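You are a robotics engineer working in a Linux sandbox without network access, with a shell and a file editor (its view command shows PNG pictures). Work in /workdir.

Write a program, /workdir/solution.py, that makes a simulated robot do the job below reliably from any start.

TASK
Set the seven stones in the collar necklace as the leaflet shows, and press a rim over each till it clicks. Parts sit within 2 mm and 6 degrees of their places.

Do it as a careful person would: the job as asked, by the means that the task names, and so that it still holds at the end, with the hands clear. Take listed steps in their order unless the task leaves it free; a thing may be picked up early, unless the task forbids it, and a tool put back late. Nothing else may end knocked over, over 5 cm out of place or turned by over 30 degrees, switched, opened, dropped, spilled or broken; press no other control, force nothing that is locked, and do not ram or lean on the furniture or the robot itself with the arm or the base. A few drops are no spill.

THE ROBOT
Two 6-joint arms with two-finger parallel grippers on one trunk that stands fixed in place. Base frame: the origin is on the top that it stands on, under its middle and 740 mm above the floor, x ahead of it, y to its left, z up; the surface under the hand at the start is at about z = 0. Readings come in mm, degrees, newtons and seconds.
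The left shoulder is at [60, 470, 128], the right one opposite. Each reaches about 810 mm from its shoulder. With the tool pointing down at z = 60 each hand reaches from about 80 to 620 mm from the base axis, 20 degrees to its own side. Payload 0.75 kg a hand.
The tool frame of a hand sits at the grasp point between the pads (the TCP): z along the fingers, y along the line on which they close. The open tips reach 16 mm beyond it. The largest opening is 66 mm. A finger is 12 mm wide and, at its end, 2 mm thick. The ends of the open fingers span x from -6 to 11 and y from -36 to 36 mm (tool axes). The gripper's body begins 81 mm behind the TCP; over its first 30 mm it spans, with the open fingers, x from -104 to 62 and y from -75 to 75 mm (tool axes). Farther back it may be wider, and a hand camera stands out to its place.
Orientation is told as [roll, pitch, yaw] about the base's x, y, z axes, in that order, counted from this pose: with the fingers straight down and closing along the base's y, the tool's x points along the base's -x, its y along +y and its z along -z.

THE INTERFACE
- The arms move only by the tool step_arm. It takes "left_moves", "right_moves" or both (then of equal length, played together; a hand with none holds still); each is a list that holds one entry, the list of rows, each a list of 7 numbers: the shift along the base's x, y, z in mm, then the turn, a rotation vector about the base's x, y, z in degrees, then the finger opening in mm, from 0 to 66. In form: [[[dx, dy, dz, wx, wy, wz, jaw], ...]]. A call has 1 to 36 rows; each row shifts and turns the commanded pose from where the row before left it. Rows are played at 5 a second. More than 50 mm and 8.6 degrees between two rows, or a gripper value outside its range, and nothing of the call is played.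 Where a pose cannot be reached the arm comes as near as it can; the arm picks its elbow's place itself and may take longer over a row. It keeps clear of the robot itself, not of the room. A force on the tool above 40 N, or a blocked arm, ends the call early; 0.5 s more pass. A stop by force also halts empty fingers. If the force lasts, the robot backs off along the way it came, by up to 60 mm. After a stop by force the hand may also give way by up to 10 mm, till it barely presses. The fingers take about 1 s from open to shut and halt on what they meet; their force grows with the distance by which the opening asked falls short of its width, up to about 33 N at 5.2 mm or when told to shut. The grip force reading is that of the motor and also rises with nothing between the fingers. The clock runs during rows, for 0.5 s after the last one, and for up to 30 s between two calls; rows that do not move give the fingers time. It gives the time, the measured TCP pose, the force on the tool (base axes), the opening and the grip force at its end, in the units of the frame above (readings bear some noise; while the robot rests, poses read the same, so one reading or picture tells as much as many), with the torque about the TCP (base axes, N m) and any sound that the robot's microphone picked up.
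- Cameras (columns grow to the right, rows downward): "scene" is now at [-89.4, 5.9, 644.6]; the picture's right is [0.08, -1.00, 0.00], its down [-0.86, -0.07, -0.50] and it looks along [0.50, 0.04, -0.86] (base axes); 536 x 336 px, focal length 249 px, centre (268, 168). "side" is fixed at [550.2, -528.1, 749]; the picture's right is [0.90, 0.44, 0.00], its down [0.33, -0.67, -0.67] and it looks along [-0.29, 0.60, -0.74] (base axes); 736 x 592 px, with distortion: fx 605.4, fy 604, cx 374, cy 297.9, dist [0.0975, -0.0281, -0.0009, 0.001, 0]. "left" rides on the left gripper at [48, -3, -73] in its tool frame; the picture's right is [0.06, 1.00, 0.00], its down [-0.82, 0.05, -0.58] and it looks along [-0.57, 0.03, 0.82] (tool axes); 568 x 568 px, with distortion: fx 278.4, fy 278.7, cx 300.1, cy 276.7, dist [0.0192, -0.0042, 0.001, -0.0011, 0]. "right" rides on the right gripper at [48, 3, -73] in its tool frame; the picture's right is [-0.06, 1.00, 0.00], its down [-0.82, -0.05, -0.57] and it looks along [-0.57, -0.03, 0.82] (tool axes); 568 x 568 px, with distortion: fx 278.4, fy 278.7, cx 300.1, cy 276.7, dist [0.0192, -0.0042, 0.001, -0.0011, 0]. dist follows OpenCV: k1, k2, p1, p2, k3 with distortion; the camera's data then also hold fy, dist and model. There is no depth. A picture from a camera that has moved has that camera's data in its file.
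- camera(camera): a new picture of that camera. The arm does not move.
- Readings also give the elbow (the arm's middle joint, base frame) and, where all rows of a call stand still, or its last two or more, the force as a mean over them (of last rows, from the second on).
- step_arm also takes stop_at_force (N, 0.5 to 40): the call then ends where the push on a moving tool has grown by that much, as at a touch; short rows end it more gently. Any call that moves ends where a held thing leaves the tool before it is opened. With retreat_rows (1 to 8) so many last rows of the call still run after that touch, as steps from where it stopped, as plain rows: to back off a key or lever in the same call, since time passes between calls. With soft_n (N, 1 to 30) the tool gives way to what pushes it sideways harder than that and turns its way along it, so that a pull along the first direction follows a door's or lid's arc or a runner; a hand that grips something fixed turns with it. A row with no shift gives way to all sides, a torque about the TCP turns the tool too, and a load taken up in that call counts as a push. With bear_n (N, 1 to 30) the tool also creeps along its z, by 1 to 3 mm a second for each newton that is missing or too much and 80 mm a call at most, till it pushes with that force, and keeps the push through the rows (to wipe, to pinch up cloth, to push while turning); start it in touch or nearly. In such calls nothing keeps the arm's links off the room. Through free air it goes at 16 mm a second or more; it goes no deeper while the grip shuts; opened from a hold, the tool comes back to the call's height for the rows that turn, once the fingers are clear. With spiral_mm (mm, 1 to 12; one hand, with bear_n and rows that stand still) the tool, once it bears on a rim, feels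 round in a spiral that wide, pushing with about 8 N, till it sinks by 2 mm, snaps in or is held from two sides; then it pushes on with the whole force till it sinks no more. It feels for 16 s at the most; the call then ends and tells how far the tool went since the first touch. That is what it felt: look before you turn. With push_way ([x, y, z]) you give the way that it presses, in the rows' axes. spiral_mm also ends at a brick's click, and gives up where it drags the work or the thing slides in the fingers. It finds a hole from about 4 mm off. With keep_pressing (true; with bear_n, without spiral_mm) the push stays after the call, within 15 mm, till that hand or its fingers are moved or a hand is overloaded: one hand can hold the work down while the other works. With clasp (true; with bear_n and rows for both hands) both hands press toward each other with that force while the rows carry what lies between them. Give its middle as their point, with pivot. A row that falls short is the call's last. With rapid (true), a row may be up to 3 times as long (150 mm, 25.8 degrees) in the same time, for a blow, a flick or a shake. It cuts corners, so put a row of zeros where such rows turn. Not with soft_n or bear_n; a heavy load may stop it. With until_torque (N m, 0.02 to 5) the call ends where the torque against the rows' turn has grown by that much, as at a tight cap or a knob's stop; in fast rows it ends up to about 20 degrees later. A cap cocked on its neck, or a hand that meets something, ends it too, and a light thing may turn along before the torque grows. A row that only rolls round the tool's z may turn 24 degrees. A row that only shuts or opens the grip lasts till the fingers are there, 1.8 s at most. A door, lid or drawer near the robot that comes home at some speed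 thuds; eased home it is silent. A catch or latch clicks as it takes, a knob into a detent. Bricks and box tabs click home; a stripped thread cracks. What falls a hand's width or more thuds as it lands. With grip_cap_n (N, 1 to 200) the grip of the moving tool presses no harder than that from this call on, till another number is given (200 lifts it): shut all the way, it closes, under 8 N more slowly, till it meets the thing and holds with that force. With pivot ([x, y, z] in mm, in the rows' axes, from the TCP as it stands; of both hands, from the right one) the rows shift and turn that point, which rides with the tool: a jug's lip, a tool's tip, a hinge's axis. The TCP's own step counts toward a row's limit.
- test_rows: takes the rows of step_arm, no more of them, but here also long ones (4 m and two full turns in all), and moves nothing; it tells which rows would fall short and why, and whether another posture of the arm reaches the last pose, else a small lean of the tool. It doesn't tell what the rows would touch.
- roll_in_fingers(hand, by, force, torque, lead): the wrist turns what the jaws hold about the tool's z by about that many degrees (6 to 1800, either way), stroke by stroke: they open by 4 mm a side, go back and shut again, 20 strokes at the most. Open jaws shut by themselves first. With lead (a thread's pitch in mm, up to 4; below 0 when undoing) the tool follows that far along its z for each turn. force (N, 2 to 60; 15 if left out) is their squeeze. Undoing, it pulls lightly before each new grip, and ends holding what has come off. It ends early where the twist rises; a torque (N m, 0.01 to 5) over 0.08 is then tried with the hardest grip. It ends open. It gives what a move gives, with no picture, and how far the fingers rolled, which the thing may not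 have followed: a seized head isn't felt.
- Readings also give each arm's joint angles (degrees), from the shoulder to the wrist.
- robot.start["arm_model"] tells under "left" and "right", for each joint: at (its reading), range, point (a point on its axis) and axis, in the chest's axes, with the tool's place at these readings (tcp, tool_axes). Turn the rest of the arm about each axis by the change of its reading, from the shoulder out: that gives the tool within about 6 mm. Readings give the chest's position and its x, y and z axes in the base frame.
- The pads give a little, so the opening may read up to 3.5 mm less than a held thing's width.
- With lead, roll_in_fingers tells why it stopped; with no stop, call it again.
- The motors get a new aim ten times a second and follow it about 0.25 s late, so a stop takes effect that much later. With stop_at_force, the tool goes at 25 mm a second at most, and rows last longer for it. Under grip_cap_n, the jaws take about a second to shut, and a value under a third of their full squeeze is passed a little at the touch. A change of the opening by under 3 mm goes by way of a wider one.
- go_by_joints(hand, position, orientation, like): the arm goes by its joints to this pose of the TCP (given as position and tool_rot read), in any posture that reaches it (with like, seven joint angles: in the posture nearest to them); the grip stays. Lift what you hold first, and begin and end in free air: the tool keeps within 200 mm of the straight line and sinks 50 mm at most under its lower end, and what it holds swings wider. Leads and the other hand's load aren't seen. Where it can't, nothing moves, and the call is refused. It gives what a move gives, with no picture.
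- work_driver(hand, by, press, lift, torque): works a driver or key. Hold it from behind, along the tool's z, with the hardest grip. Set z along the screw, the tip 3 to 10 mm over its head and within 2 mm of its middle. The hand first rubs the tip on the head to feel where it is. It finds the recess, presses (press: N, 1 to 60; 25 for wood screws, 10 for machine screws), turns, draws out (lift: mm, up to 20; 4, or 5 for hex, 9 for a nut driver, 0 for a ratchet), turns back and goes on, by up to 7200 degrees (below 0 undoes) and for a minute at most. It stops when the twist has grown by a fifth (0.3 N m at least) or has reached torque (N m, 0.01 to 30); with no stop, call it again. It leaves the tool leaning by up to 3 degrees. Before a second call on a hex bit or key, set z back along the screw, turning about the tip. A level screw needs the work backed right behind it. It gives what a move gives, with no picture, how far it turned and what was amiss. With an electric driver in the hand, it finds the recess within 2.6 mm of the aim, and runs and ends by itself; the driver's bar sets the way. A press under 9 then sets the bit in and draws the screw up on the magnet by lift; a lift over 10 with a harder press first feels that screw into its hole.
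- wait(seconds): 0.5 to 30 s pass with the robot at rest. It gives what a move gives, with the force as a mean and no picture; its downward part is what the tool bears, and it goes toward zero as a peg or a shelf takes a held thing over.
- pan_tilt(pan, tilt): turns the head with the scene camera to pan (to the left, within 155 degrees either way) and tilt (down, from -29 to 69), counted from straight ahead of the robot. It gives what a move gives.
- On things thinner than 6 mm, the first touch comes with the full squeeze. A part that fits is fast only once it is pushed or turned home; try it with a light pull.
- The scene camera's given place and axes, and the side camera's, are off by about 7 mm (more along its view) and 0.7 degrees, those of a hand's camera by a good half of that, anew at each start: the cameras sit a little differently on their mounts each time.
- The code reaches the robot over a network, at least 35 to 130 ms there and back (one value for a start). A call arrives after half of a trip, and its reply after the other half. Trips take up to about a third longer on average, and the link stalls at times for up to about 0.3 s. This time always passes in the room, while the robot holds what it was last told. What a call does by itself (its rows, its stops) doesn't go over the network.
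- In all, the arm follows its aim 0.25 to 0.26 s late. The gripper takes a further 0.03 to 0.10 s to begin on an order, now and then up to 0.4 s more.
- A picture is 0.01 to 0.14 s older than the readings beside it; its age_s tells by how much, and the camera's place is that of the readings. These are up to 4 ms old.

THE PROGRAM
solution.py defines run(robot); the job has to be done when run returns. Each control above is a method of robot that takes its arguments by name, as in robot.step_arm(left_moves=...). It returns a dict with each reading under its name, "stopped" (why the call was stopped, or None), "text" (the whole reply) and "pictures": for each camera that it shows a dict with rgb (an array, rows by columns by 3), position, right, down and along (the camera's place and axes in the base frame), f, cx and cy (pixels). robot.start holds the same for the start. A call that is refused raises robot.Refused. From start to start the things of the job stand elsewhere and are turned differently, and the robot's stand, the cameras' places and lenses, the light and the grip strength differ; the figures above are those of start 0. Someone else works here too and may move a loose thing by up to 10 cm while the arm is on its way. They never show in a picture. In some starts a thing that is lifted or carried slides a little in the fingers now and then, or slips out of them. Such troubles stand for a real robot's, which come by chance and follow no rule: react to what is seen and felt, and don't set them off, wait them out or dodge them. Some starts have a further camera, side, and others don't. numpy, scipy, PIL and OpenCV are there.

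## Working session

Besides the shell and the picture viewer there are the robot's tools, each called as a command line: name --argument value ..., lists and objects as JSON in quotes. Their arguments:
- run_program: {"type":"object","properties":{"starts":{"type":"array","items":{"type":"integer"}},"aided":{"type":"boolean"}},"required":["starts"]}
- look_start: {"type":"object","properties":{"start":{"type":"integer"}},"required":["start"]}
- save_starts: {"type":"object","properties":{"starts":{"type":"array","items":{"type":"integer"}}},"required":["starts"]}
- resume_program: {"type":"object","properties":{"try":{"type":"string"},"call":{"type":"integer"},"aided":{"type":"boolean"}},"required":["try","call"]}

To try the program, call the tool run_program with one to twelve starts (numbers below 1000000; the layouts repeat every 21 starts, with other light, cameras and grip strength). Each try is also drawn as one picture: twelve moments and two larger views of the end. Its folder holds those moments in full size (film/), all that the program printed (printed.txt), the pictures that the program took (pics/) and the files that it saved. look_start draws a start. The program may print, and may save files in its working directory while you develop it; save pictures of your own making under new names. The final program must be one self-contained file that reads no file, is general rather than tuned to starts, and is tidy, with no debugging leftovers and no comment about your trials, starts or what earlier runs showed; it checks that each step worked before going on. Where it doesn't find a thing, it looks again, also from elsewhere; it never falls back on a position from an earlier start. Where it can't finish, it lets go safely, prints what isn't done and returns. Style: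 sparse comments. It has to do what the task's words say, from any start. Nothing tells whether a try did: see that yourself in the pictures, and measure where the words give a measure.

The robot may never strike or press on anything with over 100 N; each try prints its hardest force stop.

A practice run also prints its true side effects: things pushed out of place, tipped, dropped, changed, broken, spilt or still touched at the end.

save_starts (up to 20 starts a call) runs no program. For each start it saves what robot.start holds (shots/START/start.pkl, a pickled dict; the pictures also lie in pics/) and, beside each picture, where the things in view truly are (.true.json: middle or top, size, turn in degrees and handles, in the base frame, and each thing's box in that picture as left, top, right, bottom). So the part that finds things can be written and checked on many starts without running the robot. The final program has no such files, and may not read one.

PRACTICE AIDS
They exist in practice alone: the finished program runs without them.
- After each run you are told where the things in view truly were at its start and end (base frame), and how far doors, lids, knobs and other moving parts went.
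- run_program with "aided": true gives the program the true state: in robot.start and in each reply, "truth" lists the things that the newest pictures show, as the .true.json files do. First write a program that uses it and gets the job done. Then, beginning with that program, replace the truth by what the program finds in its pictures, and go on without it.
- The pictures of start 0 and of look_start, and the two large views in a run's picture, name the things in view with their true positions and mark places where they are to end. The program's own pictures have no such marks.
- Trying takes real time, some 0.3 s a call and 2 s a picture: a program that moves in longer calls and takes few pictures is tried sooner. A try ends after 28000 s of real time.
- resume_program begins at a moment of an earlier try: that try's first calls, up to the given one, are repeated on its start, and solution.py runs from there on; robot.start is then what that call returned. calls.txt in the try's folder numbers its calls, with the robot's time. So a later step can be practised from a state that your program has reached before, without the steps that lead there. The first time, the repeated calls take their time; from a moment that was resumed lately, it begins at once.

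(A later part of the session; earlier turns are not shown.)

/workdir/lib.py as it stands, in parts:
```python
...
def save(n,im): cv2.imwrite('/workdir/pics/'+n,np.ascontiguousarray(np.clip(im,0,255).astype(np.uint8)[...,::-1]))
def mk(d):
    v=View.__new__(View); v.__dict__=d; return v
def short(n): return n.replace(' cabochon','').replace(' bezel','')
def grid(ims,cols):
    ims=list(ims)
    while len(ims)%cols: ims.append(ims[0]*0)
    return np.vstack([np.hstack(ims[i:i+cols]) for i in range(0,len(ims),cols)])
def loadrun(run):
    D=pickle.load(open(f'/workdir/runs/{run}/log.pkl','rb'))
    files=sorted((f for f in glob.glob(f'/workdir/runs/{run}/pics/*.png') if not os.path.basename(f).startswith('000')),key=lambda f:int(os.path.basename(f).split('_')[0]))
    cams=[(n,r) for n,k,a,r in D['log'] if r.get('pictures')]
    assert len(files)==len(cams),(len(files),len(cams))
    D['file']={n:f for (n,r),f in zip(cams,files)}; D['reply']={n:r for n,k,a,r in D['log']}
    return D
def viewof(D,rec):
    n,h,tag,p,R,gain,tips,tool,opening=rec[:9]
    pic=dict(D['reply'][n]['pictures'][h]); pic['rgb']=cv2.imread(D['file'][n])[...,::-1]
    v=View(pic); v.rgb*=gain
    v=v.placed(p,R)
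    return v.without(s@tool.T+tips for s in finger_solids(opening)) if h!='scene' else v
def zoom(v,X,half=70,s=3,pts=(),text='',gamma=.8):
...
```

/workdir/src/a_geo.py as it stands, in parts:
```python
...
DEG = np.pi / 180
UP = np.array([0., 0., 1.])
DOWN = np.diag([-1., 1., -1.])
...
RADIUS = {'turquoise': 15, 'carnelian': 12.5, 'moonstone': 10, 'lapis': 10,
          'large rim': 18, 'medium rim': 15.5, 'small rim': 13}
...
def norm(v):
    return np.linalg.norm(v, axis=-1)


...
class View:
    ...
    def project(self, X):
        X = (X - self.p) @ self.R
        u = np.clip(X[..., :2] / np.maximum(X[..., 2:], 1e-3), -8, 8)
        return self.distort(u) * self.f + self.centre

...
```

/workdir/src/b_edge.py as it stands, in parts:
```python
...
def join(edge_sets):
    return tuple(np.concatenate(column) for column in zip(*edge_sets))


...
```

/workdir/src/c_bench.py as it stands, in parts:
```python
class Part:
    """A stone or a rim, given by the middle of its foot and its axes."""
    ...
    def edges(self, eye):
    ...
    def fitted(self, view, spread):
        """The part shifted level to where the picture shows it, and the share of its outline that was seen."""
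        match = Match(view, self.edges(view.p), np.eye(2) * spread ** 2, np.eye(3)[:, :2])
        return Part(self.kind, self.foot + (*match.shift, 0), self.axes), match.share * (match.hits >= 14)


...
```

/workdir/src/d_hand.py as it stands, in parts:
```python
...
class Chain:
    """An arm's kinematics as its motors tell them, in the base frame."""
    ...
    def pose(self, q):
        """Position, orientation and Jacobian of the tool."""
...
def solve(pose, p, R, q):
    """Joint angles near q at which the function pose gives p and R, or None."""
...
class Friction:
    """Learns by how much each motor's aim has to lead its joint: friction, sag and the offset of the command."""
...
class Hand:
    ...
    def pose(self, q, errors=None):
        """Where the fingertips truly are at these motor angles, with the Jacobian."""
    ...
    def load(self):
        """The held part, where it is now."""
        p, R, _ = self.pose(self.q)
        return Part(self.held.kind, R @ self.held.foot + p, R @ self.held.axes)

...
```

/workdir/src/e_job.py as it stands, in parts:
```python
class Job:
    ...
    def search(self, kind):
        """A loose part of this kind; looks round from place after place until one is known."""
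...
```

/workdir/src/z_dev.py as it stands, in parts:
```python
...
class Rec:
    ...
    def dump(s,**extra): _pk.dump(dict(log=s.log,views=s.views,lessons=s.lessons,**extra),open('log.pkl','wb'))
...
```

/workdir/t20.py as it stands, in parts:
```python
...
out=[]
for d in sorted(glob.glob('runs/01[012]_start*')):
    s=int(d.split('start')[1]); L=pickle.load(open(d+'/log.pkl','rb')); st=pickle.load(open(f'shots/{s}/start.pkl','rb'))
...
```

View /workdir/pics/fr.png

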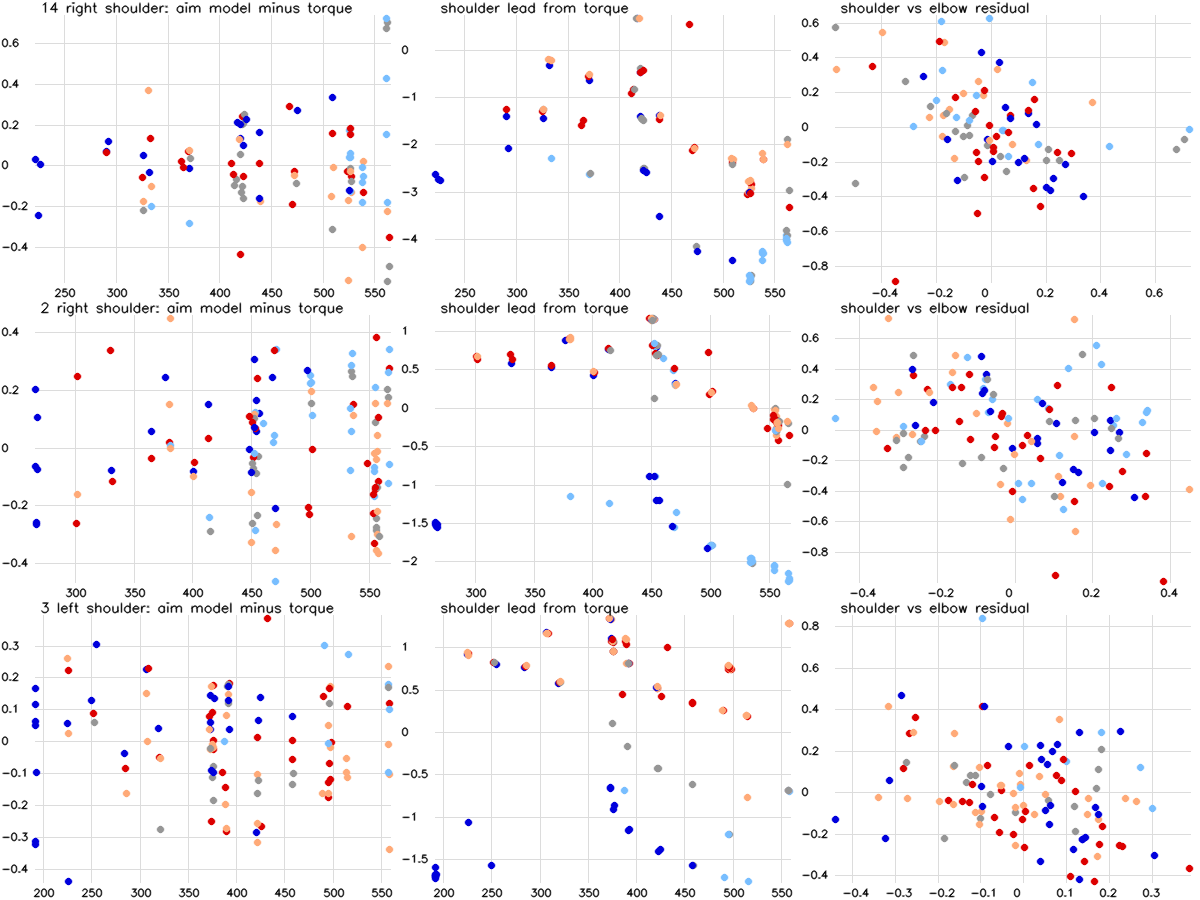

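```bash
cd /workdir && cat > t23.py <<'EOF'
from lib import *
D=pickle.load(open('lessons.pkl','rb'))
for s,h,a,b in [(2,'right',208,219),(17,'right',172,183),(7,'left',66,75),(3,'left',220,228)]:
    print(s,h)
    for d in D:
        if d['s']==s and d['h']==h and a<=d['n']<=b:
            f=lambda v:' '.join('%5.2f'%x for x in (v/DEG)[:5])
            print(d['n'],'want',f(np.clip(d['goal']-d['q0'],-.17,.17)),'| miss',f(d['q']-d['goal']),'| lead-q',f(d['lead']-d['q']),'| dz %.1f'%(d['J'][2]@(d['q']-d['goal'])))
    print('   Jz',[d for d in D if d['s']==s and d['h']==h and a<=d['n']<=b][-1]['J'][2]*DEG)
EOF
python3 t23.py
```

```text
2 right
208 want  9.74  9.74 -9.74  0.23  9.74 | miss -0.18 -0.23 -0.39 -0.06  0.51 | lead-q  0.51  0.58  0.21 -1.00 -0.74 | dz 4.2
210 want  0.13  0.68  1.78 -0.03 -2.26 | miss  0.08 -0.46  0.31 -0.16 -0.03 | lead-q  0.45  1.07 -0.31 -1.09 -0.57 | dz 2.7
212 want  0.00  0.23  0.00  0.00 -0.33 | miss -0.01  0.23 -0.09 -0.03 -0.23 | lead-q  0.42  0.60 -0.43 -1.06 -0.34 | dz -1.6
213 want  0.00 -0.17  0.00  0.03  0.33 | miss  0.03  0.07  0.40 -0.12 -0.42 | lead-q  0.38 -1.39 -0.93 -0.89  0.28 | dz -2.7
214 want  0.00 -0.29  0.00  0.05  0.00 | miss -0.02  0.32  0.12  0.06 -0.06 | lead-q  0.43 -1.67 -0.65 -1.03 -0.14 | dz -3.6
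215 want  0.00 -0.39  0.00  0.00 -0.09 | miss  0.00  0.20  0.04 -0.02  0.04 | lead-q  0.40 -1.63 -0.56 -1.05 -0.43 | dz -2.0
216 want  0.00 -0.22  0.00  0.00 -0.09 | miss  0.03  0.18  0.20 -0.13 -0.36 | lead-q  0.37 -1.66 -0.72 -0.94 -0.04 | dz -2.6
217 want  0.00 -0.28  0.00  0.06  0.15 | miss  0.00  0.20  0.23 -0.06 -0.29 | lead-q  0.40 -1.72 -0.75 -0.93  0.33 | dz -3.0
218 want  0.00 -0.33  0.00  0.05  0.04 | miss  0.00 -0.01  0.58 -0.06 -0.38 | lead-q  0.40 -1.54 -1.10 -0.91  0.48 | dz -2.9
219 want  0.00 -0.31  0.00  0.06 -0.25 | miss  0.04 -0.30  0.53 -0.00 -0.18 | lead-q  0.37 -1.26 -1.05 -0.96 -0.04 | dz 0.0
   Jz [ 0.   -9.32 -5.24 -0.07 -0.12  0.  ]
17 right
172 want  9.74  9.74 -9.74 -0.55  9.74 | miss -0.16  0.38 -1.04 -0.13  0.73 | lead-q  0.49  0.77 -0.11 -0.93 -0.42 | dz 1.7
174 want  0.13 -0.04  2.60  0.15 -2.54 | miss  0.19  0.14 -0.02  0.02 -0.07 | lead-q  0.24 -0.83 -0.69 -0.79  0.03 | dz -1.2
176 want  0.00 -0.12  0.00 -0.56  0.08 | miss -0.04  0.11  0.06  0.22  0.10 | lead-q  0.26 -1.28 -1.11 -1.09  0.17 | dz -1.3
177 want  0.00 -0.14  0.00 -0.11 -0.15 | miss -0.04  0.17  0.26  0.03 -0.02 | lead-q  0.26 -1.42 -1.30 -0.99 -0.00 | dz -3.0
178 want  0.00 -0.31  0.00  0.07 -0.21 | miss -0.07 -0.02  0.85  0.18 -0.66 | lead-q  0.30 -1.30 -1.89 -1.01  0.64 | dz -4.3
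179 want  0.00 -0.44  0.00  0.00 -0.12 | miss -0.08  0.25  0.30  0.06 -0.20 | lead-q  0.31 -1.57 -1.31 -1.02  0.32 | dz -4.0
180 want  0.00 -0.41  0.00  0.17 -0.07 | miss -0.16  0.14  0.32  0.13 -0.04 | lead-q  0.38 -1.53 -1.33 -1.04  0.19 | dz -3.1
181 want  0.00 -0.32  0.00  0.28 -0.26 | miss -0.16  0.30 -0.03  0.03  0.35 | lead-q  0.39 -1.73 -0.96 -0.99 -0.21 | dz -2.8
182 want  0.00 -0.28  0.00  0.39 -0.32 | miss -0.16 -0.18  0.09  0.09 -0.10 | lead-q  0.39 -1.32 -1.09 -1.05  0.18 | dz 1.3
183 want  0.48  1.16 -1.93 -0.95  1.80 | miss -0.16 -0.32  0.10 -0.13  0.10 | lead-q  0.48  1.19 -1.50 -0.93  0.27 | dz 2.7
   Jz [ 0.   -9.83 -5.26  0.02 -0.04 -0.  ]
7 left
66 want -0.14  0.60  2.92  0.22 -2.14 | miss -0.17  0.45  0.01  0.34 -0.21 | lead-q  0.19  1.30 -1.10 -0.98  0.37 | dz -4.5
68 want  0.00 -0.45  0.00  0.10  0.29 | miss -0.04  0.21  0.42  0.03 -0.48 | lead-q  0.18 -1.12 -1.86 -0.77  1.15 | dz -4.3
69 want  0.00 -0.43  0.00  0.07  0.12 | miss -0.10  0.23  0.11  0.15  0.15 | lead-q  0.25 -1.23 -1.53 -0.90  0.69 | dz -2.9
70 want  0.00 -0.30  0.00  0.11 -0.25 | miss -0.04 -0.33  1.19 -0.06 -0.83 | lead-q  0.19 -0.74 -2.60 -0.74  1.18 | dz -2.9
71 want  0.00 -0.30  0.00  0.16 -0.19 | miss -0.08 -0.24  0.33  0.03  0.29 | lead-q  0.23 -0.78 -1.66 -0.82  0.22 | dz 0.7
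72 want  0.00  0.07  0.00  0.18 -0.58 | miss -0.03  0.44 -0.04  0.01  0.08 | lead-q  0.18  0.97 -1.28 -0.81  0.36 | dz -4.2
73 want  0.00 -0.42  0.00  0.07 -0.04 | miss -0.00  0.38 -0.19  0.11  0.06 | lead-q  0.15 -1.43 -1.13 -0.91  0.37 | dz -2.8
74 want  0.40  0.67 -1.79 -1.16  1.63 | miss -0.10  0.44 -0.87 -0.16  0.76 | lead-q  0.32  0.85 -0.98 -0.82  0.13 | dz 0.2
75 want  0.00  0.00  0.00  0.43 -0.03 | miss -0.03  0.04 -0.07 -0.22  0.15 | lead-q  0.23  0.01 -1.11 -0.56  0.25 | dz 0.0
   Jz [-0.   -9.94 -5.18 -0.03  0.05  0.  ]
3 left
220 want  0.69  9.74 -9.74 -0.26  9.74 | miss -0.16  0.10 -0.31  0.05  0.24 | lead-q -0.28 -0.62  0.85  0.72 -1.08 | dz 0.6
222 want  0.08  0.86  2.91 -0.12 -3.73 | miss -0.09 -0.11 -0.43 -0.08  0.52 | lead-q -0.32 -0.30  0.84  0.78 -1.33 | dz 3.3
223 want  0.00  0.43  0.00  0.33 -0.17 | miss -0.03 -0.29 -0.13  0.11  0.05 | lead-q -0.39 -0.07  0.29  0.81 -1.07 | dz 3.5
224 want  0.00  0.36  0.00  0.00  0.07 | miss -0.03  0.13 -0.01  0.08  0.17 | lead-q -0.39 -0.40  0.17  0.70 -0.86 | dz -1.2
225 want  0.00 -0.13  0.00  0.00 -0.16 | miss -0.02  0.03  0.73  0.08 -0.69 | lead-q -0.40 -2.34 -0.57  0.70 -0.39 | dz -4.1
226 want  0.00 -0.42  0.00 -0.05  0.00 | miss -0.01  0.29  0.19 -0.10 -0.07 | lead-q -0.42 -2.60 -0.03  0.80 -0.69 | dz -3.8
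227 want  0.00 -0.39  0.00  0.11 -0.08 | miss  0.01  0.14  0.05  0.08 -0.27 | lead-q -0.43 -2.53  0.10  0.84 -0.65 | dz -1.7
228 want  0.00 -0.17  0.00 -0.10  0.22 | miss  0.01  0.23 -0.13 -0.01  0.33 | lead-q -0.43 -2.65  0.28  0.73 -0.88 | dz -1.6
   Jz [-0.   -9.72 -5.06 -0.12  0.11 -0.  ]
```

```bash
cd /workdir && cat > t24.py <<'EOF'
from lib import *
from scipy.optimize import minimize
import os,sys
if not os.path.exists('seqs.pkl'):
    D=pickle.load(open('lessons.pkl','rb')); seqs=[]
    for s in sorted({d['s'] for d in D}):
        st=pickle.load(open(f'shots/{s}/start.pkl','rb'))
        for h in('left','right'):
            ch=Chain(st,h); E=[d for d in D if d['s']==s and d['h']==h and not(s==14 and d['n']>292)]
            p=np.array(st[h+'_position'],float); R=Rotation.from_euler('xyz',st[h+'_tool_rot'],degrees=True).as_matrix()@DOWN
            q=solve(ch.pose,p,R,ch.rest)
            def pre(q):
                _,R,J=ch.pose(q); inv=np.linalg.inv(J); return J,np.c_[inv[:,:3],inv[:,3:]@R]
            for d in E:
                d['J'],d['G']=pre(d['q']); w=(d['lead']-d['rest'])/Friction.BANDS
                d['way']=np.where(abs(w)>.6,np.sign(w),0)
            seqs.append((s,h,pre(q),E))
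    pickle.dump(seqs,open('seqs.pkl','wb'))
seqs=pickle.load(open('seqs.pkl','rb'))
def terms(J,G,way):
    sag=np.zeros((6,3)); sag[1,:2],sag[2,2]=J[2,1:3]/300,J[2,2]/300
    return np.c_[np.diag(way),np.eye(6),sag,G,np.eye(6),G[:,:3]]
P0=dict(s0=.07,s1=.11,s2=.17,s3=.08,s4=.13,s5=.13,sc=.05,sr=.02,l0=.02,l1=.02,l2=.02,l3=.02,l4=.02,l5=.02,lc=.05,len=10,floor=.05,walk=.002,un=.7,uns=2,
        b0=.08,b1=1.03,b2=.42,b3=.1,b4=.14,b5=.08,db=.12,dsag=.3,thr=.1)
def run(P,unint=True,detail=False,which=seqs):
    out=[]; ll=0; n=0
    B=np.array([P['b%d'%j] for j in range(6)])*DEG; S=np.array([P['s%d'%j] for j in range(6)])*DEG
    LOC=np.r_[np.array([P['l%d'%j] for j in range(6)])*DEG,[P['lc']]*3]; L=slice(21,30)
    for s,h,(J,G),E in which:
        v=np.r_[B,np.zeros(24)]
        C=np.diag(np.r_[P['db']*B+.02*DEG,np.array([.2,.7,.3,.2,.4,.2,2*P['dsag'],P['dsag'],P['dsag']])*DEG,3,3,6,DEG,DEG,DEG/2,LOC]**2)
        H=terms(J,G,np.zeros(6)); K=C@H.T@np.linalg.inv(H@C@H.T+np.diag((B/2+.1*DEG)**2)); C=C-K@H@C
        for d in E:
            tr=norm(d['q']-d['q0']); kept=np.exp(-tr/(P['len']*DEG)-P['floor'])
            v[L]*=kept; C[L]*=kept; C[:,L]*=kept; C[L,L]+=np.diag(LOC**2*(1-kept**2)); C[6:12,6:12]+=np.eye(6)*(P['walk']*tr)**2
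            if not d['learn']: continue
            way=d['way'].copy(); mv=d['q']-d['q0']; meant=way!=0; sc=S.copy()
            extra=~meant&(abs(mv)>P['thr']*DEG)&unint
            way[extra]=np.sign(mv[extra])*P['un']; sc[extra]*=P['uns']
            H=terms(d['J'],d['G'],way); z=d['lead']-d['q']; inn=z-H@v
            Rm=np.diag(sc**2)+d['G'][:,:3]@d['G'][:,:3].T*P['sc']**2+d['G'][:,3:]@d['G'][:,3:].T*(P['sr']*DEG)**2
            Sg=H@C@H.T+Rm
            if meant.any():
                Sm=Sg[np.ix_(meant,meant)]; m2=inn[meant]@np.linalg.solve(Sm,inn[meant]); k=meant.sum()
                ll+=-.5*np.linalg.slogdet(Sm/DEG**2)[1]-(6+k)/2*np.log1p(m2/6); n+=k
                out.append((abs(d['J'][2,1]),tr/DEG,meant.sum(),d['J'][2]@(inn*meant),*(np.where(meant,inn,np.nan)/DEG),meant[2]))
            u=meant|extra
            if u.any():
                K=C@H[u].T@np.linalg.inv(Sg[np.ix_(u,u)]); v=v+K@inn[u]; C=C-K@H[u]@C
    out=np.array(out)
    if detail:
        print('ll',ll/n,'joint rms',np.sqrt(np.nanmean(out[:,4:10]**2,0)))
        for name,m in(('long',out[:,1]>8),('short',(out[:,1]<=8)&(out[:,10]>0)),('nudge',(out[:,10]==0))):
            print('  ',name,'z rms by reach',[round(float(np.sqrt(np.mean(out[m&(out[:,0]>a)&(out[:,0]<=b),3]**2))),2) for a,b in((0,400),(400,480),(480,530),(530,600))])
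    return ll/n
if __name__=='__main__':
    old=dict(P0,floor=0.,walk=.002,sc=0,sr=0); run(old,False,True)
    P=dict(P0,l1=.15,l2=.15,lc=.5,sc=.3,l0=.05,l3=.05,l4=.1,l5=.05); run(P,False,True); run(P,True,True)
    sub=seqs[::2][::2]+seqs[1::2][1::2]; best=run(P,which=sub)
    for step in(1.6,1.3,1.3,1.12):
        for k in P:
            for f in(step,1/step):
                if k[0]=='b': f=f**.4
                Q=dict(P); Q[k]*=f; r=run(Q,which=sub)
                if r>best+1e-4: P,best=Q,r; break
    print({k:round(x,3) for k,x in P.items()}); run(P,True,True); run(P,False,True); pickle.dump(P,open('P.pkl','wb'))
EOF
time OMP_NUM_THREADS=1 python3 t24.py
```

```text
ll 1.0534845099820798 joint rms [0.12 0.26 0.32 0.12 0.23 0.2 ]
   long z rms by reach [1.97, 1.88, 2.62, 2.8]
   short z rms by reach [0.88, 1.29, 1.96, 2.43]
   nudge z rms by reach [1.07, 0.96, 1.39, 1.85]
ll 1.0854376741337277 joint rms [0.12 0.25 0.31 0.12 0.22 0.19]
   long z rms by reach [1.96, 1.79, 2.55, 2.58]
   short z rms by reach [0.84, 1.27, 1.99, 2.48]
   nudge z rms by reach [1.07, 0.96, 1.37, 1.8]
ll 1.0929118953657324 joint rms [0.11 0.25 0.31 0.12 0.22 0.19]
   long z rms by reach [1.97, 1.78, 2.53, 2.58]
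   short z rms by reach [0.84, 1.32, 2.1, 2.68]
   nudge z rms by reach [1.08, 0.96, 1.37, 1.78]
{'s0': 0.023, 's1': 0.069, 's2': 0.056, 's3': 0.062, 's4': 0.073, 's5': 0.081, 'sc': 0.39, 'sr': 0.047, 'l0': 0.017, 'l1': 0.072, 'l2': 0.05, 'l3': 0.018, 'l4': 0.033, 'l5': 0.05, 'lc': 0.385, 'len': 3.698, 'floor': 0.104, 'walk': 0.001, 'un': 0.259, 'uns': 2, 'b0': 0.097, 'b1': 1.078, 'b2': 0.387, 'b3': 0.075, 'b4': 0.188, 'b5': 0.08, 'db': 0.067, 'dsag': 0.909, 'thr': 0.062}
ll 1.2795144267213563 joint rms [0.11 0.24 0.31 0.11 0.21 0.18]
   long z rms by reach [1.84, 1.73, 2.36, 2.53]
   short z rms by reach [0.77, 1.18, 1.9, 2.31]
   nudge z rms by reach [1.0, 0.91, 1.21, 1.77]
ll 1.2750630337592317 joint rms [0.11 0.24 0.31 0.11 0.22 0.18]
   long z rms by reach [1.85, 1.73, 2.37, 2.54]
   short z rms by reach [0.77, 1.15, 1.82, 2.26]
   nudge z rms by reach [1.01, 0.9, 1.21, 1.76]
real	0m46.194s
user	0m46.020s
sys	0m0.092s
```

```bash
cd /workdir && show(){ echo "=== $1 $2-$3"; awk -v a=$2 -v b=$3 '{for(i=1;i<=2;i++) if($i ~ /^[0-9]+$/){n=$i+0;break}} n>=a && n<=b' runs/$1/printed.txt | cut -c1-150; }; show 012_start2 326 341; cat > t25.py <<'EOF'
from lib import *
import re
for d in sorted(glob.glob('runs/01[012]_start*')):
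    s=int(d.split('start')[1]); L=pickle.load(open(d+'/log.pkl','rb')); 
    tr=[t for t in json.load(open(glob.glob(f'shots/{s}/pics/*scene*.true.json')[0])) if 'turq' in t['name']] if 0 else None
    pos=[]
    for n,k,a,r in L['log']:
        for t in r.get('truth') or []:
            if 'turq' in t['name'] and (not pos or norm(np.subtract(pos[-1][1],t['centre']))>3) and n<40: pos.append((n,t['centre']))
    print(s,pos[:2])
EOF
python3 t25.py
```

```text
=== 012_start2 326-341
    326 move r d=19.6 miss [-0.25  0.17  1.71] F [-0.9, -0.7, -3.5] 
    327 move r d=2.7 miss [ 0.42 -0.08  0.14] F [2.6, 3.6, -1.6] 
  hold small rim [ -35.1  -274.96   16.2 ] tilt 0 offset [-0.1   0.6   3.23] op 24.9
328 t=652 INSERT right 6 [-22.53 -80.34  37.3 ]
    329 move r d=198.9 miss [ 0.74 -2.15 -0.08] F [0.4, -0.3, -3.2] 
  330 look r  tips [-22.52 -83.22  57.75] yaw 157 lean [-0.19 -0.28] corr [-0.37 -0.86 -0.9 ] 88 0.70 blk [-0.39 -1.32  0.42] op 24.9
  fit check_load small rim shift [-0.01  0.15  0.  ] share 0.75 truth-model [0.62 0.2  1.48] tilt 1
    331 move r d=10.6 miss [ 0.19 -1.14  0.58] F [3.9, 3.9, -0.6] 
  332 look r  tips [-21.87 -82.18  48.26] yaw 157 lean [0.03 0.09] corr [-0.06 -0.48  0.17] 86 0.65 blk [-0.37 -1.28  0.45] op 24.9
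    333 move r d=1.9 miss [-0.27  0.77  0.43] F [0.3, 0.9, -2.6] 
    334 move r d=0.9 miss [-0.67 -0.18  0.46] F [-0.6, -0.3, -1.9] 
    335 move r d=8.0 miss [0.85 1.49 2.82] F [0.6, 1.1, 0.4] contact
    337 PRESS 2 [0.03 0.19 0.01] [-3.0, -4.4, 7.0]
    339 PRESS 5 [ 0.04  0.38 -0.89] [-0.4, -0.7, 10.9]
    341 PRESS 9 [ 0.06 -0.14 -0.79] [5.3, 8.2, 16.3]
the small rim did not click
341 t=672 RECOVER right small rim 
341 t=672 PUT_DOWN right 
0 [(1, [186.0, 225.0, 14.0]), (27, [211.0, -19.0, 57.0])]
1 [(1, [438.0, 249.0, 14.0]), (37, [210.0, -19.0, 55.0])]
10 [(1, [338.0, 425.0, 6.0]), (28, [210.0, 78.0, 57.0])]
8 [(1, [183.0, 345.0, 6.0]), (29, [210.0, 33.0, 54.0])]
9 [(1, [225.0, 241.0, 12.0]), (29, [320.0, -9.0, 51.0])]
11 [(1, [298.0, 350.0, 6.0]), (28, [262.0, -20.0, 57.0])]
12 [(1, [427.0, 325.0, 14.0]), (28, [210.0, 31.0, 55.0])]
13 [(1, [251.0, 265.0, 14.0]), (27, [261.0, 30.0, 56.0])]
14 [(1, [415.0, 295.0, 10.0]), (30, [281.0, 10.0, 53.0])]
16 [(1, [199.0, 217.0, 14.0]), (27, [210.0, -19.0, 54.0])]
17 [(1, [418.0, 177.0, 14.0]), (29, [212.0, 33.0, 58.0])]
2 [(1, [244.0, 299.0, 6.0]), (31, [261.0, -17.0, 53.0])]
3 [(1, [410.0, 306.0, 14.0]), (30, [213.0, 81.0, 55.0])]
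4 [(1, [488.0, 200.0, 14.0]), (28, [263.0, -19.0, 55.0])]
5 [(1, [155.0, 108.0, 6.0]), (29, [209.0, 31.0, 55.0])]
6 [(1, [398.0, 365.0, 6.0]), (31, [261.0, 31.0, 58.0])]
7 [(1, [202.0, 117.0, 6.0]), (31, [259.0, -21.0, 54.0])]
```

```bash
cd /workdir && cat > t26.py <<'EOF'
from lib import *
seqs=pickle.load(open('seqs.pkl','rb'))
E=[d for s,h,_,e in seqs for d in e]
N=[d for d in E if d['way'][2]==0 and d['way'][0]==0 and abs((d['goal']-d['q0'])[[0,2,5]]).max()<1e-3]
def rep(name,X):
    print(name)
    for a,b in((0,400),(400,480),(480,530),(530,600)):
        Y=[d for d in X if a<abs(d['J'][2,1])<=b]
        if len(Y)<3: continue
        m=np.array([d['J'][:3]@(d['q']-d['goal']) for d in Y]); rad=np.array([np.cross(d['J'][:3,0]*[1,1,0],UP) for d in Y]); rad/=norm(rad)[:,None]; tan=np.cross(UP,rad)
        r=(m*rad).sum(1); t=(m*tan).sum(1); jq=np.array([d['q']-d['goal'] for d in Y])/DEG
        print('  ',a,len(Y),'radial %.2f+-%.2f tang %.2f+-%.2f z %.2f+-%.2f'%(r.mean(),r.std(),t.mean(),t.std(),m[:,2].mean(),m[:,2].std()),'joint mean',jq.mean(0),'sd',jq.std(0))
rep('descents',[d for d in N if not d['learn']])
rep('nudge wrist pitch meant',[d for d in N if d['learn'] and d['way'][3]!=0 and d['way'][1]!=0])
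rep('nudge wrist pitch not meant',[d for d in N if d['learn'] and d['way'][3]==0 and d['way'][1]!=0])
rep('nudge no shoulder',[d for d in N if d['learn'] and d['way'][1]==0])
print(N[20]['J'][:3]*DEG)
EOF
python3 t26.py
```

```text
descents
   0 12 radial -0.35+-0.18 tang -0.07+-0.25 z 1.57+-0.96 joint mean [ 0.   -0.23 -0.   -0.03 -0.01  0.02] sd [0.03 0.16 0.07 0.07 0.11 0.13]
   400 126 radial 0.05+-0.61 tang 0.02+-0.35 z 1.79+-0.93 joint mean [-0.   -0.23 -0.01  0.01 -0.   -0.01] sd [0.05 0.13 0.12 0.11 0.19 0.12]
   480 95 radial -0.11+-0.61 tang -0.02+-0.28 z 1.77+-1.12 joint mean [-0.   -0.21  0.02 -0.   -0.02 -0.01] sd [0.04 0.17 0.19 0.09 0.2  0.09]
   530 68 radial -0.04+-0.70 tang 0.10+-0.36 z 1.85+-1.45 joint mean [ 0.   -0.18 -0.02  0.02  0.01 -0.01] sd [0.04 0.19 0.35 0.09 0.3  0.08]
nudge wrist pitch meant
   0 156 radial -0.07+-0.61 tang -0.03+-0.37 z 0.25+-0.95 joint mean [-0.01 -0.03 -0.02  0.01 -0.02 -0.02] sd [0.07 0.18 0.07 0.1  0.16 0.18]
   400 166 radial 0.05+-0.57 tang -0.04+-0.45 z 0.00+-0.85 joint mean [-0.01 -0.   -0.    0.01 -0.03 -0.01] sd [0.07 0.13 0.12 0.13 0.18 0.14]
   480 140 radial 0.05+-0.63 tang -0.02+-0.40 z -0.26+-1.33 joint mean [-0.01  0.02  0.01  0.02 -0.04 -0.01] sd [0.04 0.14 0.19 0.1  0.22 0.1 ]
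   530 155 radial 0.04+-0.78 tang 0.08+-0.44 z -0.62+-2.06 joint mean [ 0.    0.05  0.03  0.01 -0.07  0.  ] sd [0.05 0.17 0.32 0.1  0.27 0.07]
nudge wrist pitch not meant
   0 39 radial 0.09+-0.56 tang 0.09+-0.35 z 0.09+-1.01 joint mean [ 0.   -0.01  0.    0.02 -0.03 -0.02] sd [0.05 0.16 0.07 0.08 0.12 0.14]
   400 62 radial -0.01+-0.56 tang -0.03+-0.42 z 0.09+-0.79 joint mean [-0.01  0.01 -0.04  0.02  0.05 -0.03] sd [0.06 0.11 0.08 0.12 0.18 0.15]
   480 27 radial -0.10+-0.68 tang -0.05+-0.35 z -0.42+-1.38 joint mean [-0.    0.04  0.02 -0.02 -0.02  0.01] sd [0.03 0.18 0.2  0.12 0.19 0.06]
   530 46 radial -0.04+-0.87 tang -0.04+-0.46 z -0.95+-1.64 joint mean [-0.01  0.05  0.08  0.03 -0.05 -0.01] sd [0.05 0.16 0.36 0.08 0.3  0.06]
nudge no shoulder
   0 18 radial 0.06+-0.70 tang 0.08+-0.46 z 0.11+-0.23 joint mean [ 0.01 -0.01 -0.01  0.01 -0.05  0.02] sd [0.07 0.04 0.06 0.15 0.2  0.14]
   400 50 radial 0.07+-0.58 tang 0.02+-0.43 z 0.17+-0.26 joint mean [-0.01 -0.01 -0.02  0.02 -0.02 -0.02] sd [0.05 0.04 0.1  0.17 0.23 0.11]
   480 23 radial -0.20+-0.56 tang 0.04+-0.46 z 0.17+-0.49 joint mean [-0.01 -0.02  0.    0.04 -0.03 -0.05] sd [0.04 0.08 0.15 0.15 0.19 0.08]
   530 9 radial 0.40+-0.33 tang -0.21+-0.47 z -0.13+-0.68 joint mean [ 0.01  0.    0.02 -0.09  0.03  0.01] sd [0.04 0.05 0.12 0.11 0.16 0.05]
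[[-8.22 -0.56 -1.95 -3.12 -1.39  0.  ]
 [-3.74  1.27  4.41 -1.36  3.19 -0.  ]
 [-0.   -9.03 -4.94 -0.08  0.13 -0.  ]]
```

```bash
cd /workdir && cat > t27.py <<'EOF'
import re,glob,numpy as np
np.set_printoptions(precision=2,suppress=True,linewidth=200)
V=lambda s:np.array(s.split(),float)
R={}; S={}; Z={}
for f in sorted(glob.glob('runs/01[012]_start*/printed.txt')):
    for l in open(f):
        m=re.search(r'look (\w) .*yaw (-?\d+)',l)
        if m: yaw=np.radians(float(m[2])); x=-np.array([np.cos(yaw),np.sin(yaw)]); y=np.array([-np.sin(yaw),np.cos(yaw)])
        m=re.search(r'fit (\w+) (.*) shift \[(.*?)\] share (\S+) truth-model \[(.*?)\] tilt (\d+)',l)
        if m:
            s,t=V(m[3]),V(m[5]); (R if m[1]=='check_load' else S).setdefault(m[2],[]).append((s[:2]@x,s[:2]@y,t[:2]@x,t[:2]@y,t[2],float(m[4]),int(m[6])))
        m=re.search(r'INSERT \w+ \d \[(.*?)\]',l)
        if m: seat=V(m[1])
        m=re.search(r'hold (.*) \[.*tilt',l)
        if m: kind=m[1].split(' [')[0]
        if 'PUT_DOWN' in l: seat=None
        m=re.search(r'release at \[(.*?)\]',l)
        if m and seat is not None: Z.setdefault(kind,[]).append((V(m[1])-seat)[2])
for name,D in(('in hand',R),('seated',S)):
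  print(name)
  for k,a in D.items():
    a=np.array(a); c=np.polyfit(a[:,0],a[:,2],1)
    print(' %-11s n=%d fit x %.2f+-%.2f y %.2f+-%.2f | truth x %.2f+-%.2f y %.2f+-%.2f z %.2f+-%.2f | slope %.2f | share min %.2f max|shift| %.2f maxtilt %d'%(k,len(a),*np.c_[a.mean(0),a.std(0)][:5].ravel(),c[0],a[:,5].min(),np.hypot(a[:,0],a[:,1]).max(),a[:,6].max()))
for k,z in Z.items(): print(k,'release height',np.percentile(z,[0,10,25,50,75,90,100]))
EOF
python3 t27.py
```

```text
in hand
 turquoise   n=19 fit x -0.14+-0.66 y -0.12+-0.22 | truth x -0.17+-0.64 y 0.06+-0.32 z -0.17+-0.39 | slope 0.43 | share min 0.82 max|shift| 1.97 maxtilt 1
 carnelian   n=38 fit x -0.48+-0.76 y 0.06+-0.20 | truth x -0.33+-0.62 y 0.08+-0.23 z -0.24+-0.48 | slope 0.22 | share min 0.63 max|shift| 2.49 maxtilt 3
 moonstone   n=37 fit x -0.15+-0.61 y -0.08+-0.15 | truth x -0.28+-0.62 y 0.07+-0.38 z -0.47+-0.48 | slope 0.77 | share min 0.62 max|shift| 2.14 maxtilt 4
 lapis       n=34 fit x -0.12+-0.58 y -0.01+-0.22 | truth x -0.02+-0.62 y -0.05+-0.41 z -0.09+-0.46 | slope 0.41 | share min 0.93 max|shift| 1.32 maxtilt 3
 large rim   n=17 fit x -0.27+-0.47 y -0.08+-0.08 | truth x -0.62+-0.62 y -0.16+-0.31 z -0.28+-0.37 | slope 0.87 | share min 0.65 max|shift| 1.35 maxtilt 1
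 medium rim  n=37 fit x -0.16+-0.54 y -0.05+-0.09 | truth x -0.43+-0.52 y -0.15+-0.37 z -0.24+-0.71 | slope 0.57 | share min 0.45 max|shift| 1.58 maxtilt 4
 small rim   n=69 fit x -0.05+-0.51 y -0.02+-0.10 | truth x -0.43+-0.52 y -0.16+-0.30 z -0.19+-0.81 | slope 0.57 | share min 0.50 max|shift| 1.50 maxtilt 3
seated
 turquoise   n=18 fit x -0.21+-0.56 y 0.06+-0.19 | truth x -0.31+-0.59 y 0.05+-0.05 z 0.09+-0.31 | slope 0.78 | share min 0.75 max|shift| 2.00 maxtilt 7
 carnelian   n=35 fit x -0.16+-0.32 y 0.14+-0.26 | truth x -0.22+-0.40 y 0.04+-0.20 z 0.17+-0.17 | slope 0.19 | share min 0.80 max|shift| 1.75 maxtilt 6
 moonstone   n=34 fit x -0.41+-0.38 y 0.03+-0.30 | truth x -0.23+-0.40 y 0.14+-0.48 z 0.17+-0.17 | slope 0.24 | share min 0.86 max|shift| 1.08 maxtilt 7
 lapis       n=34 fit x -0.26+-0.32 y 0.01+-0.33 | truth x -0.21+-0.35 y 0.05+-0.27 z 0.11+-0.28 | slope -0.05 | share min 0.88 max|shift| 1.08 maxtilt 8
 large rim   n=17 fit x -0.05+-0.16 y -0.02+-0.06 | truth x -0.03+-0.23 y -0.05+-0.13 z 0.70+-0.00 | slope 0.08 | share min 0.75 max|shift| 0.46 maxtilt 0
 medium rim  n=34 fit x -0.65+-0.14 y 0.04+-0.19 | truth x -0.16+-0.34 y -0.07+-0.23 z 0.70+-0.00 | slope -0.21 | share min 0.44 max|shift| 0.92 maxtilt 0
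 small rim   n=66 fit x -0.39+-0.39 y 0.02+-0.13 | truth x -0.16+-0.32 y -0.08+-0.35 z 0.70+-0.00 | slope 0.16 | share min 0.58 max|shift| 1.33 maxtilt 0
turquoise release height [0.56 0.91 1.24 1.88 2.41 2.82 2.9 ]
carnelian release height [0.24 0.8  0.94 1.49 2.35 3.6  4.35]
moonstone release height [0.32 0.75 0.96 1.65 2.35 2.51 2.71]
lapis release height [-0.13  0.34  1.02  1.63  2.21  2.55  5.59]
large rim release height [-0.2  -0.18 -0.07  0.16  0.45  0.97  1.09]
medium rim release height [-0.59 -0.32 -0.22  0.19  0.55  1.3   3.29]
small rim release height [-0.97 -0.36 -0.03  0.3   0.54  0.9   3.61]
```

```bash
cd /workdir && grep -E "fit seated.*tilt [2-9]" runs/01[012]_start*/printed.txt | cut -c1-170; grep -B1 -A1 -E "fit check_load" runs/01[012]_start*/printed.txt | grep -B1 PUT_DOWN | grep fit | cut -c1-170; cat > t28.py <<'EOF'
from lib import *
for d in sorted(glob.glob('runs/01[012]_start*')):
    L=pickle.load(open(d+'/log.pkl','rb')); seq=[r['truth'] for n,k,a,r in L['log'] if r.get('truth')]
    last={}
    for T in seq[-14:]:
        for t in T:
            if 'cabo' in t['name'] or 'rim' in t['name']:
                if t['centre'][2]<45.5 and t['centre'][2]>39: last[(short(t['name'])[:4],round(t['centre'][1]/15))]=(t['tilt'],t['foot_top_z'][0])
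    print(d[-7:],len(last),max(v[0] for v in last.values()),sorted({v[1] for v in last.values()}))
print(seq[-1][0])
EOF
python3 t28.py
```

```text
runs/011_start1/printed.txt:  fit seated moonstone shift [ 0.33 -0.84  0.  ] share 0.98 truth-model [ 0.05 -0.62 -0.8 ] tilt 7
runs/011_start1/printed.txt:  fit seated lapis shift [-0.49  0.75  0.  ] share 0.98 truth-model [ 0.    0.08 -0.8 ] tilt 7
runs/012_start13/printed.txt:  fit seated carnelian shift [-0.35 -1.71  0.  ] share 0.86 truth-model [ 0.01 -0.52 -0.8 ] tilt 6
runs/012_start14/printed.txt:  fit seated lapis shift [-0.43  0.99  0.  ] share 0.97 truth-model [ 0.01  0.48 -0.8 ] tilt 8
runs/012_start16/printed.txt:  fit seated turquoise shift [ 0.24 -1.99  0.  ] share 0.75 truth-model [ 0.04 -2.24 -0.8 ] tilt 7
runs/012_start4/printed.txt:  fit seated lapis shift [ 0.34 -0.21  0.  ] share 0.92 truth-model [-0.13  0.2  -0.8 ] tilt 8
runs/012_start7/printed.txt:  fit seated turquoise shift [ 0.47 -1.04  0.  ] share 0.77 truth-model [ 0.04 -1.19 -0.8 ] tilt 6
runs/011_start10/printed.txt:  fit check_load turquoise shift [-0.47 -1.91  0.  ] share 0.98 truth-model [ 0.45 -1.35 -0.57] tilt 0
runs/011_start10/printed.txt:  fit check_load moonstone shift [-1.08 -1.3   0.  ] share 0.93 truth-model [-1.39 -1.2  -0.09] tilt 0
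runs/011_start8/printed.txt:  fit check_load carnelian shift [1.1  2.23 0.  ] share 0.79 truth-model [-0.4  -0.92 -1.26] tilt 2
runs/011_start8/printed.txt:  fit check_load medium rim shift [-0.4   1.53  0.  ] share 0.55 truth-model [0.03 0.65 0.14] tilt 1
runs/012_start12/printed.txt:  fit check_load carnelian shift [ 0.69 -1.68  0.  ] share 0.86 truth-model [ 0.66 -1.69 -0.02] tilt 1
runs/012_start4/printed.txt:  fit check_load small rim shift [-1.13 -0.99  0.  ] share 0.70 truth-model [ 0.5   0.27 -3.51] tilt 1
runs/012_start7/printed.txt:  fit check_load moonstone shift [ 1.52 -1.5   0.  ] share 0.88 truth-model [ 0.82 -0.7  -1.85] tilt 0
_start0 14 0 [38.0]
_start1 14 0 [38.0]
start10 14 0 [38.0]
_start8 14 0 [38.0]
_start9 15 0 [38.0]
start11 14 0 [38.0]
start12 14 0 [38.0]
start13 14 0 [38.0]
start14 23 1 [38.0, 39.0]
start16 14 0 [38.0]
start17 14 0 [38.0]
_start2 14 0 [38.0]
_start3 14 0 [38.0]
_start4 14 0 [38.0]
_start5 14 0 [38.0]
_start6 14 0 [38.0]
_start7 14 0 [38.0]
{'name': 'turquoise cabochon', 'centre': [260.0, -20.0, 44.0], 'size': [30.0, 30.0, 12.0], 'yaw': -124.0, 'tilt': 0, 'foot_top_z': [38.0, 50.0]}
```

```bash
cd /workdir && cat > t29.py <<'EOF'
from lib import *
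cases=[]
for d in sorted(glob.glob('runs/01[012]_start*')):
    run=d[5:]; D=loadrun(run); B=[t['centre'] for t in D['log'][0][3].get('truth') or [] if 'block' in t['name']]
    B=B or [t['centre'] for n,k,a,r in D['log'][:8] for t in r.get('truth') or [] if 'block' in t['name']]
    for rec in D['views']:
        if rec[2]=='insert' and rec[9]:
            L=Part(rec[9]['kind'],rec[9]['foot'],rec[9]['axes']); v=viewof(D,rec)
            T=[np.r_[np.subtract(t['centre'][:2],B[0][:2]),t['foot_top_z'][0]] for t in D['reply'][rec[0]]['truth'] if short(t['name']).startswith(L.kind)]
            if not T: continue
            t=min(T,key=lambda t:norm(t-L.foot))
            if norm(t-L.foot)<6:
                c=np.round(v.project(L.foot+UP*4)).astype(int); w=dict(v.__dict__); x0,y0=max(c[0]-90,0),max(c[1]-90,0)
                w['rgb']=v.rgb[y0:c[1]+90,x0:c[0]+90].astype(np.float16); w['free']=v.free[y0:c[1]+90,x0:c[0]+90].copy(); w['centre']=v.centre-(x0,y0)
                cases.append(dict(run=run,n=rec[0],view=w,part=L.__dict__,truth=t,tool=rec[7],tips=rec[6]))
pickle.dump(cases,open('inhand.pkl','wb')); print(len(cases))
EOF
python3 t29.py; cat > t30.py <<'EOF'
from lib import *
C=pickle.load(open('inhand.pkl','rb')); rows=[]
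for c in C:
    v=mk(dict(c['view'])); v.rgb=v.rgb.astype(np.float32); L=Part(c['part']['kind'],c['part']['foot'],c['part']['axes'])
    s,share=L.fitted(v,1.2); e=(c['tool'].T@(s.foot-c['truth']))[0]; rows.append((abs(e),e,c,v,L,s))
for k in RADIUS:
    e=np.array([r[1] for r in rows if r[4].kind==k]); p=np.array([(r[2]['tool'].T@(r[4].foot-r[2]['truth']))[0] for r in rows if r[4].kind==k]); print(k,len(e),'fit err %.2f+-%.2f'%(e.mean(),e.std()),'prior %.2f+-%.2f'%(p.mean(),p.std()))
rows.sort(key=lambda r:-r[0]); ims=[]
for _,e,c,v,L,s in rows[:8]+rows[200:204]:
    T=Part(L.kind,c['truth'],L.axes); ims.append(zoom(v,L.foot+UP*4,52,3,[(v.project(T.edges(v.p)[0]),(0,255,0)),(v.project(s.edges(v.p)[0]),(255,0,255))],f"{c['run'][4:]} {c['n']} {e:.1f}"))
save('ih.png',grid(ims,4))
EOF
python3 t30.py
```

```text
495
turquoise 37 fit err 0.00+-0.64 prior 0.07+-0.59
carnelian 74 fit err -0.09+-0.87 prior 0.15+-0.65
moonstone 72 fit err 0.09+-0.37 prior 0.27+-0.52
lapis 68 fit err -0.20+-0.66 prior -0.02+-0.61
large rim 34 fit err 0.26+-0.44 prior 0.48+-0.51
medium rim 73 fit err 0.39+-0.92 prior 0.39+-0.51
small rim 137 fit err 0.24+-0.49 prior 0.40+-0.47
```

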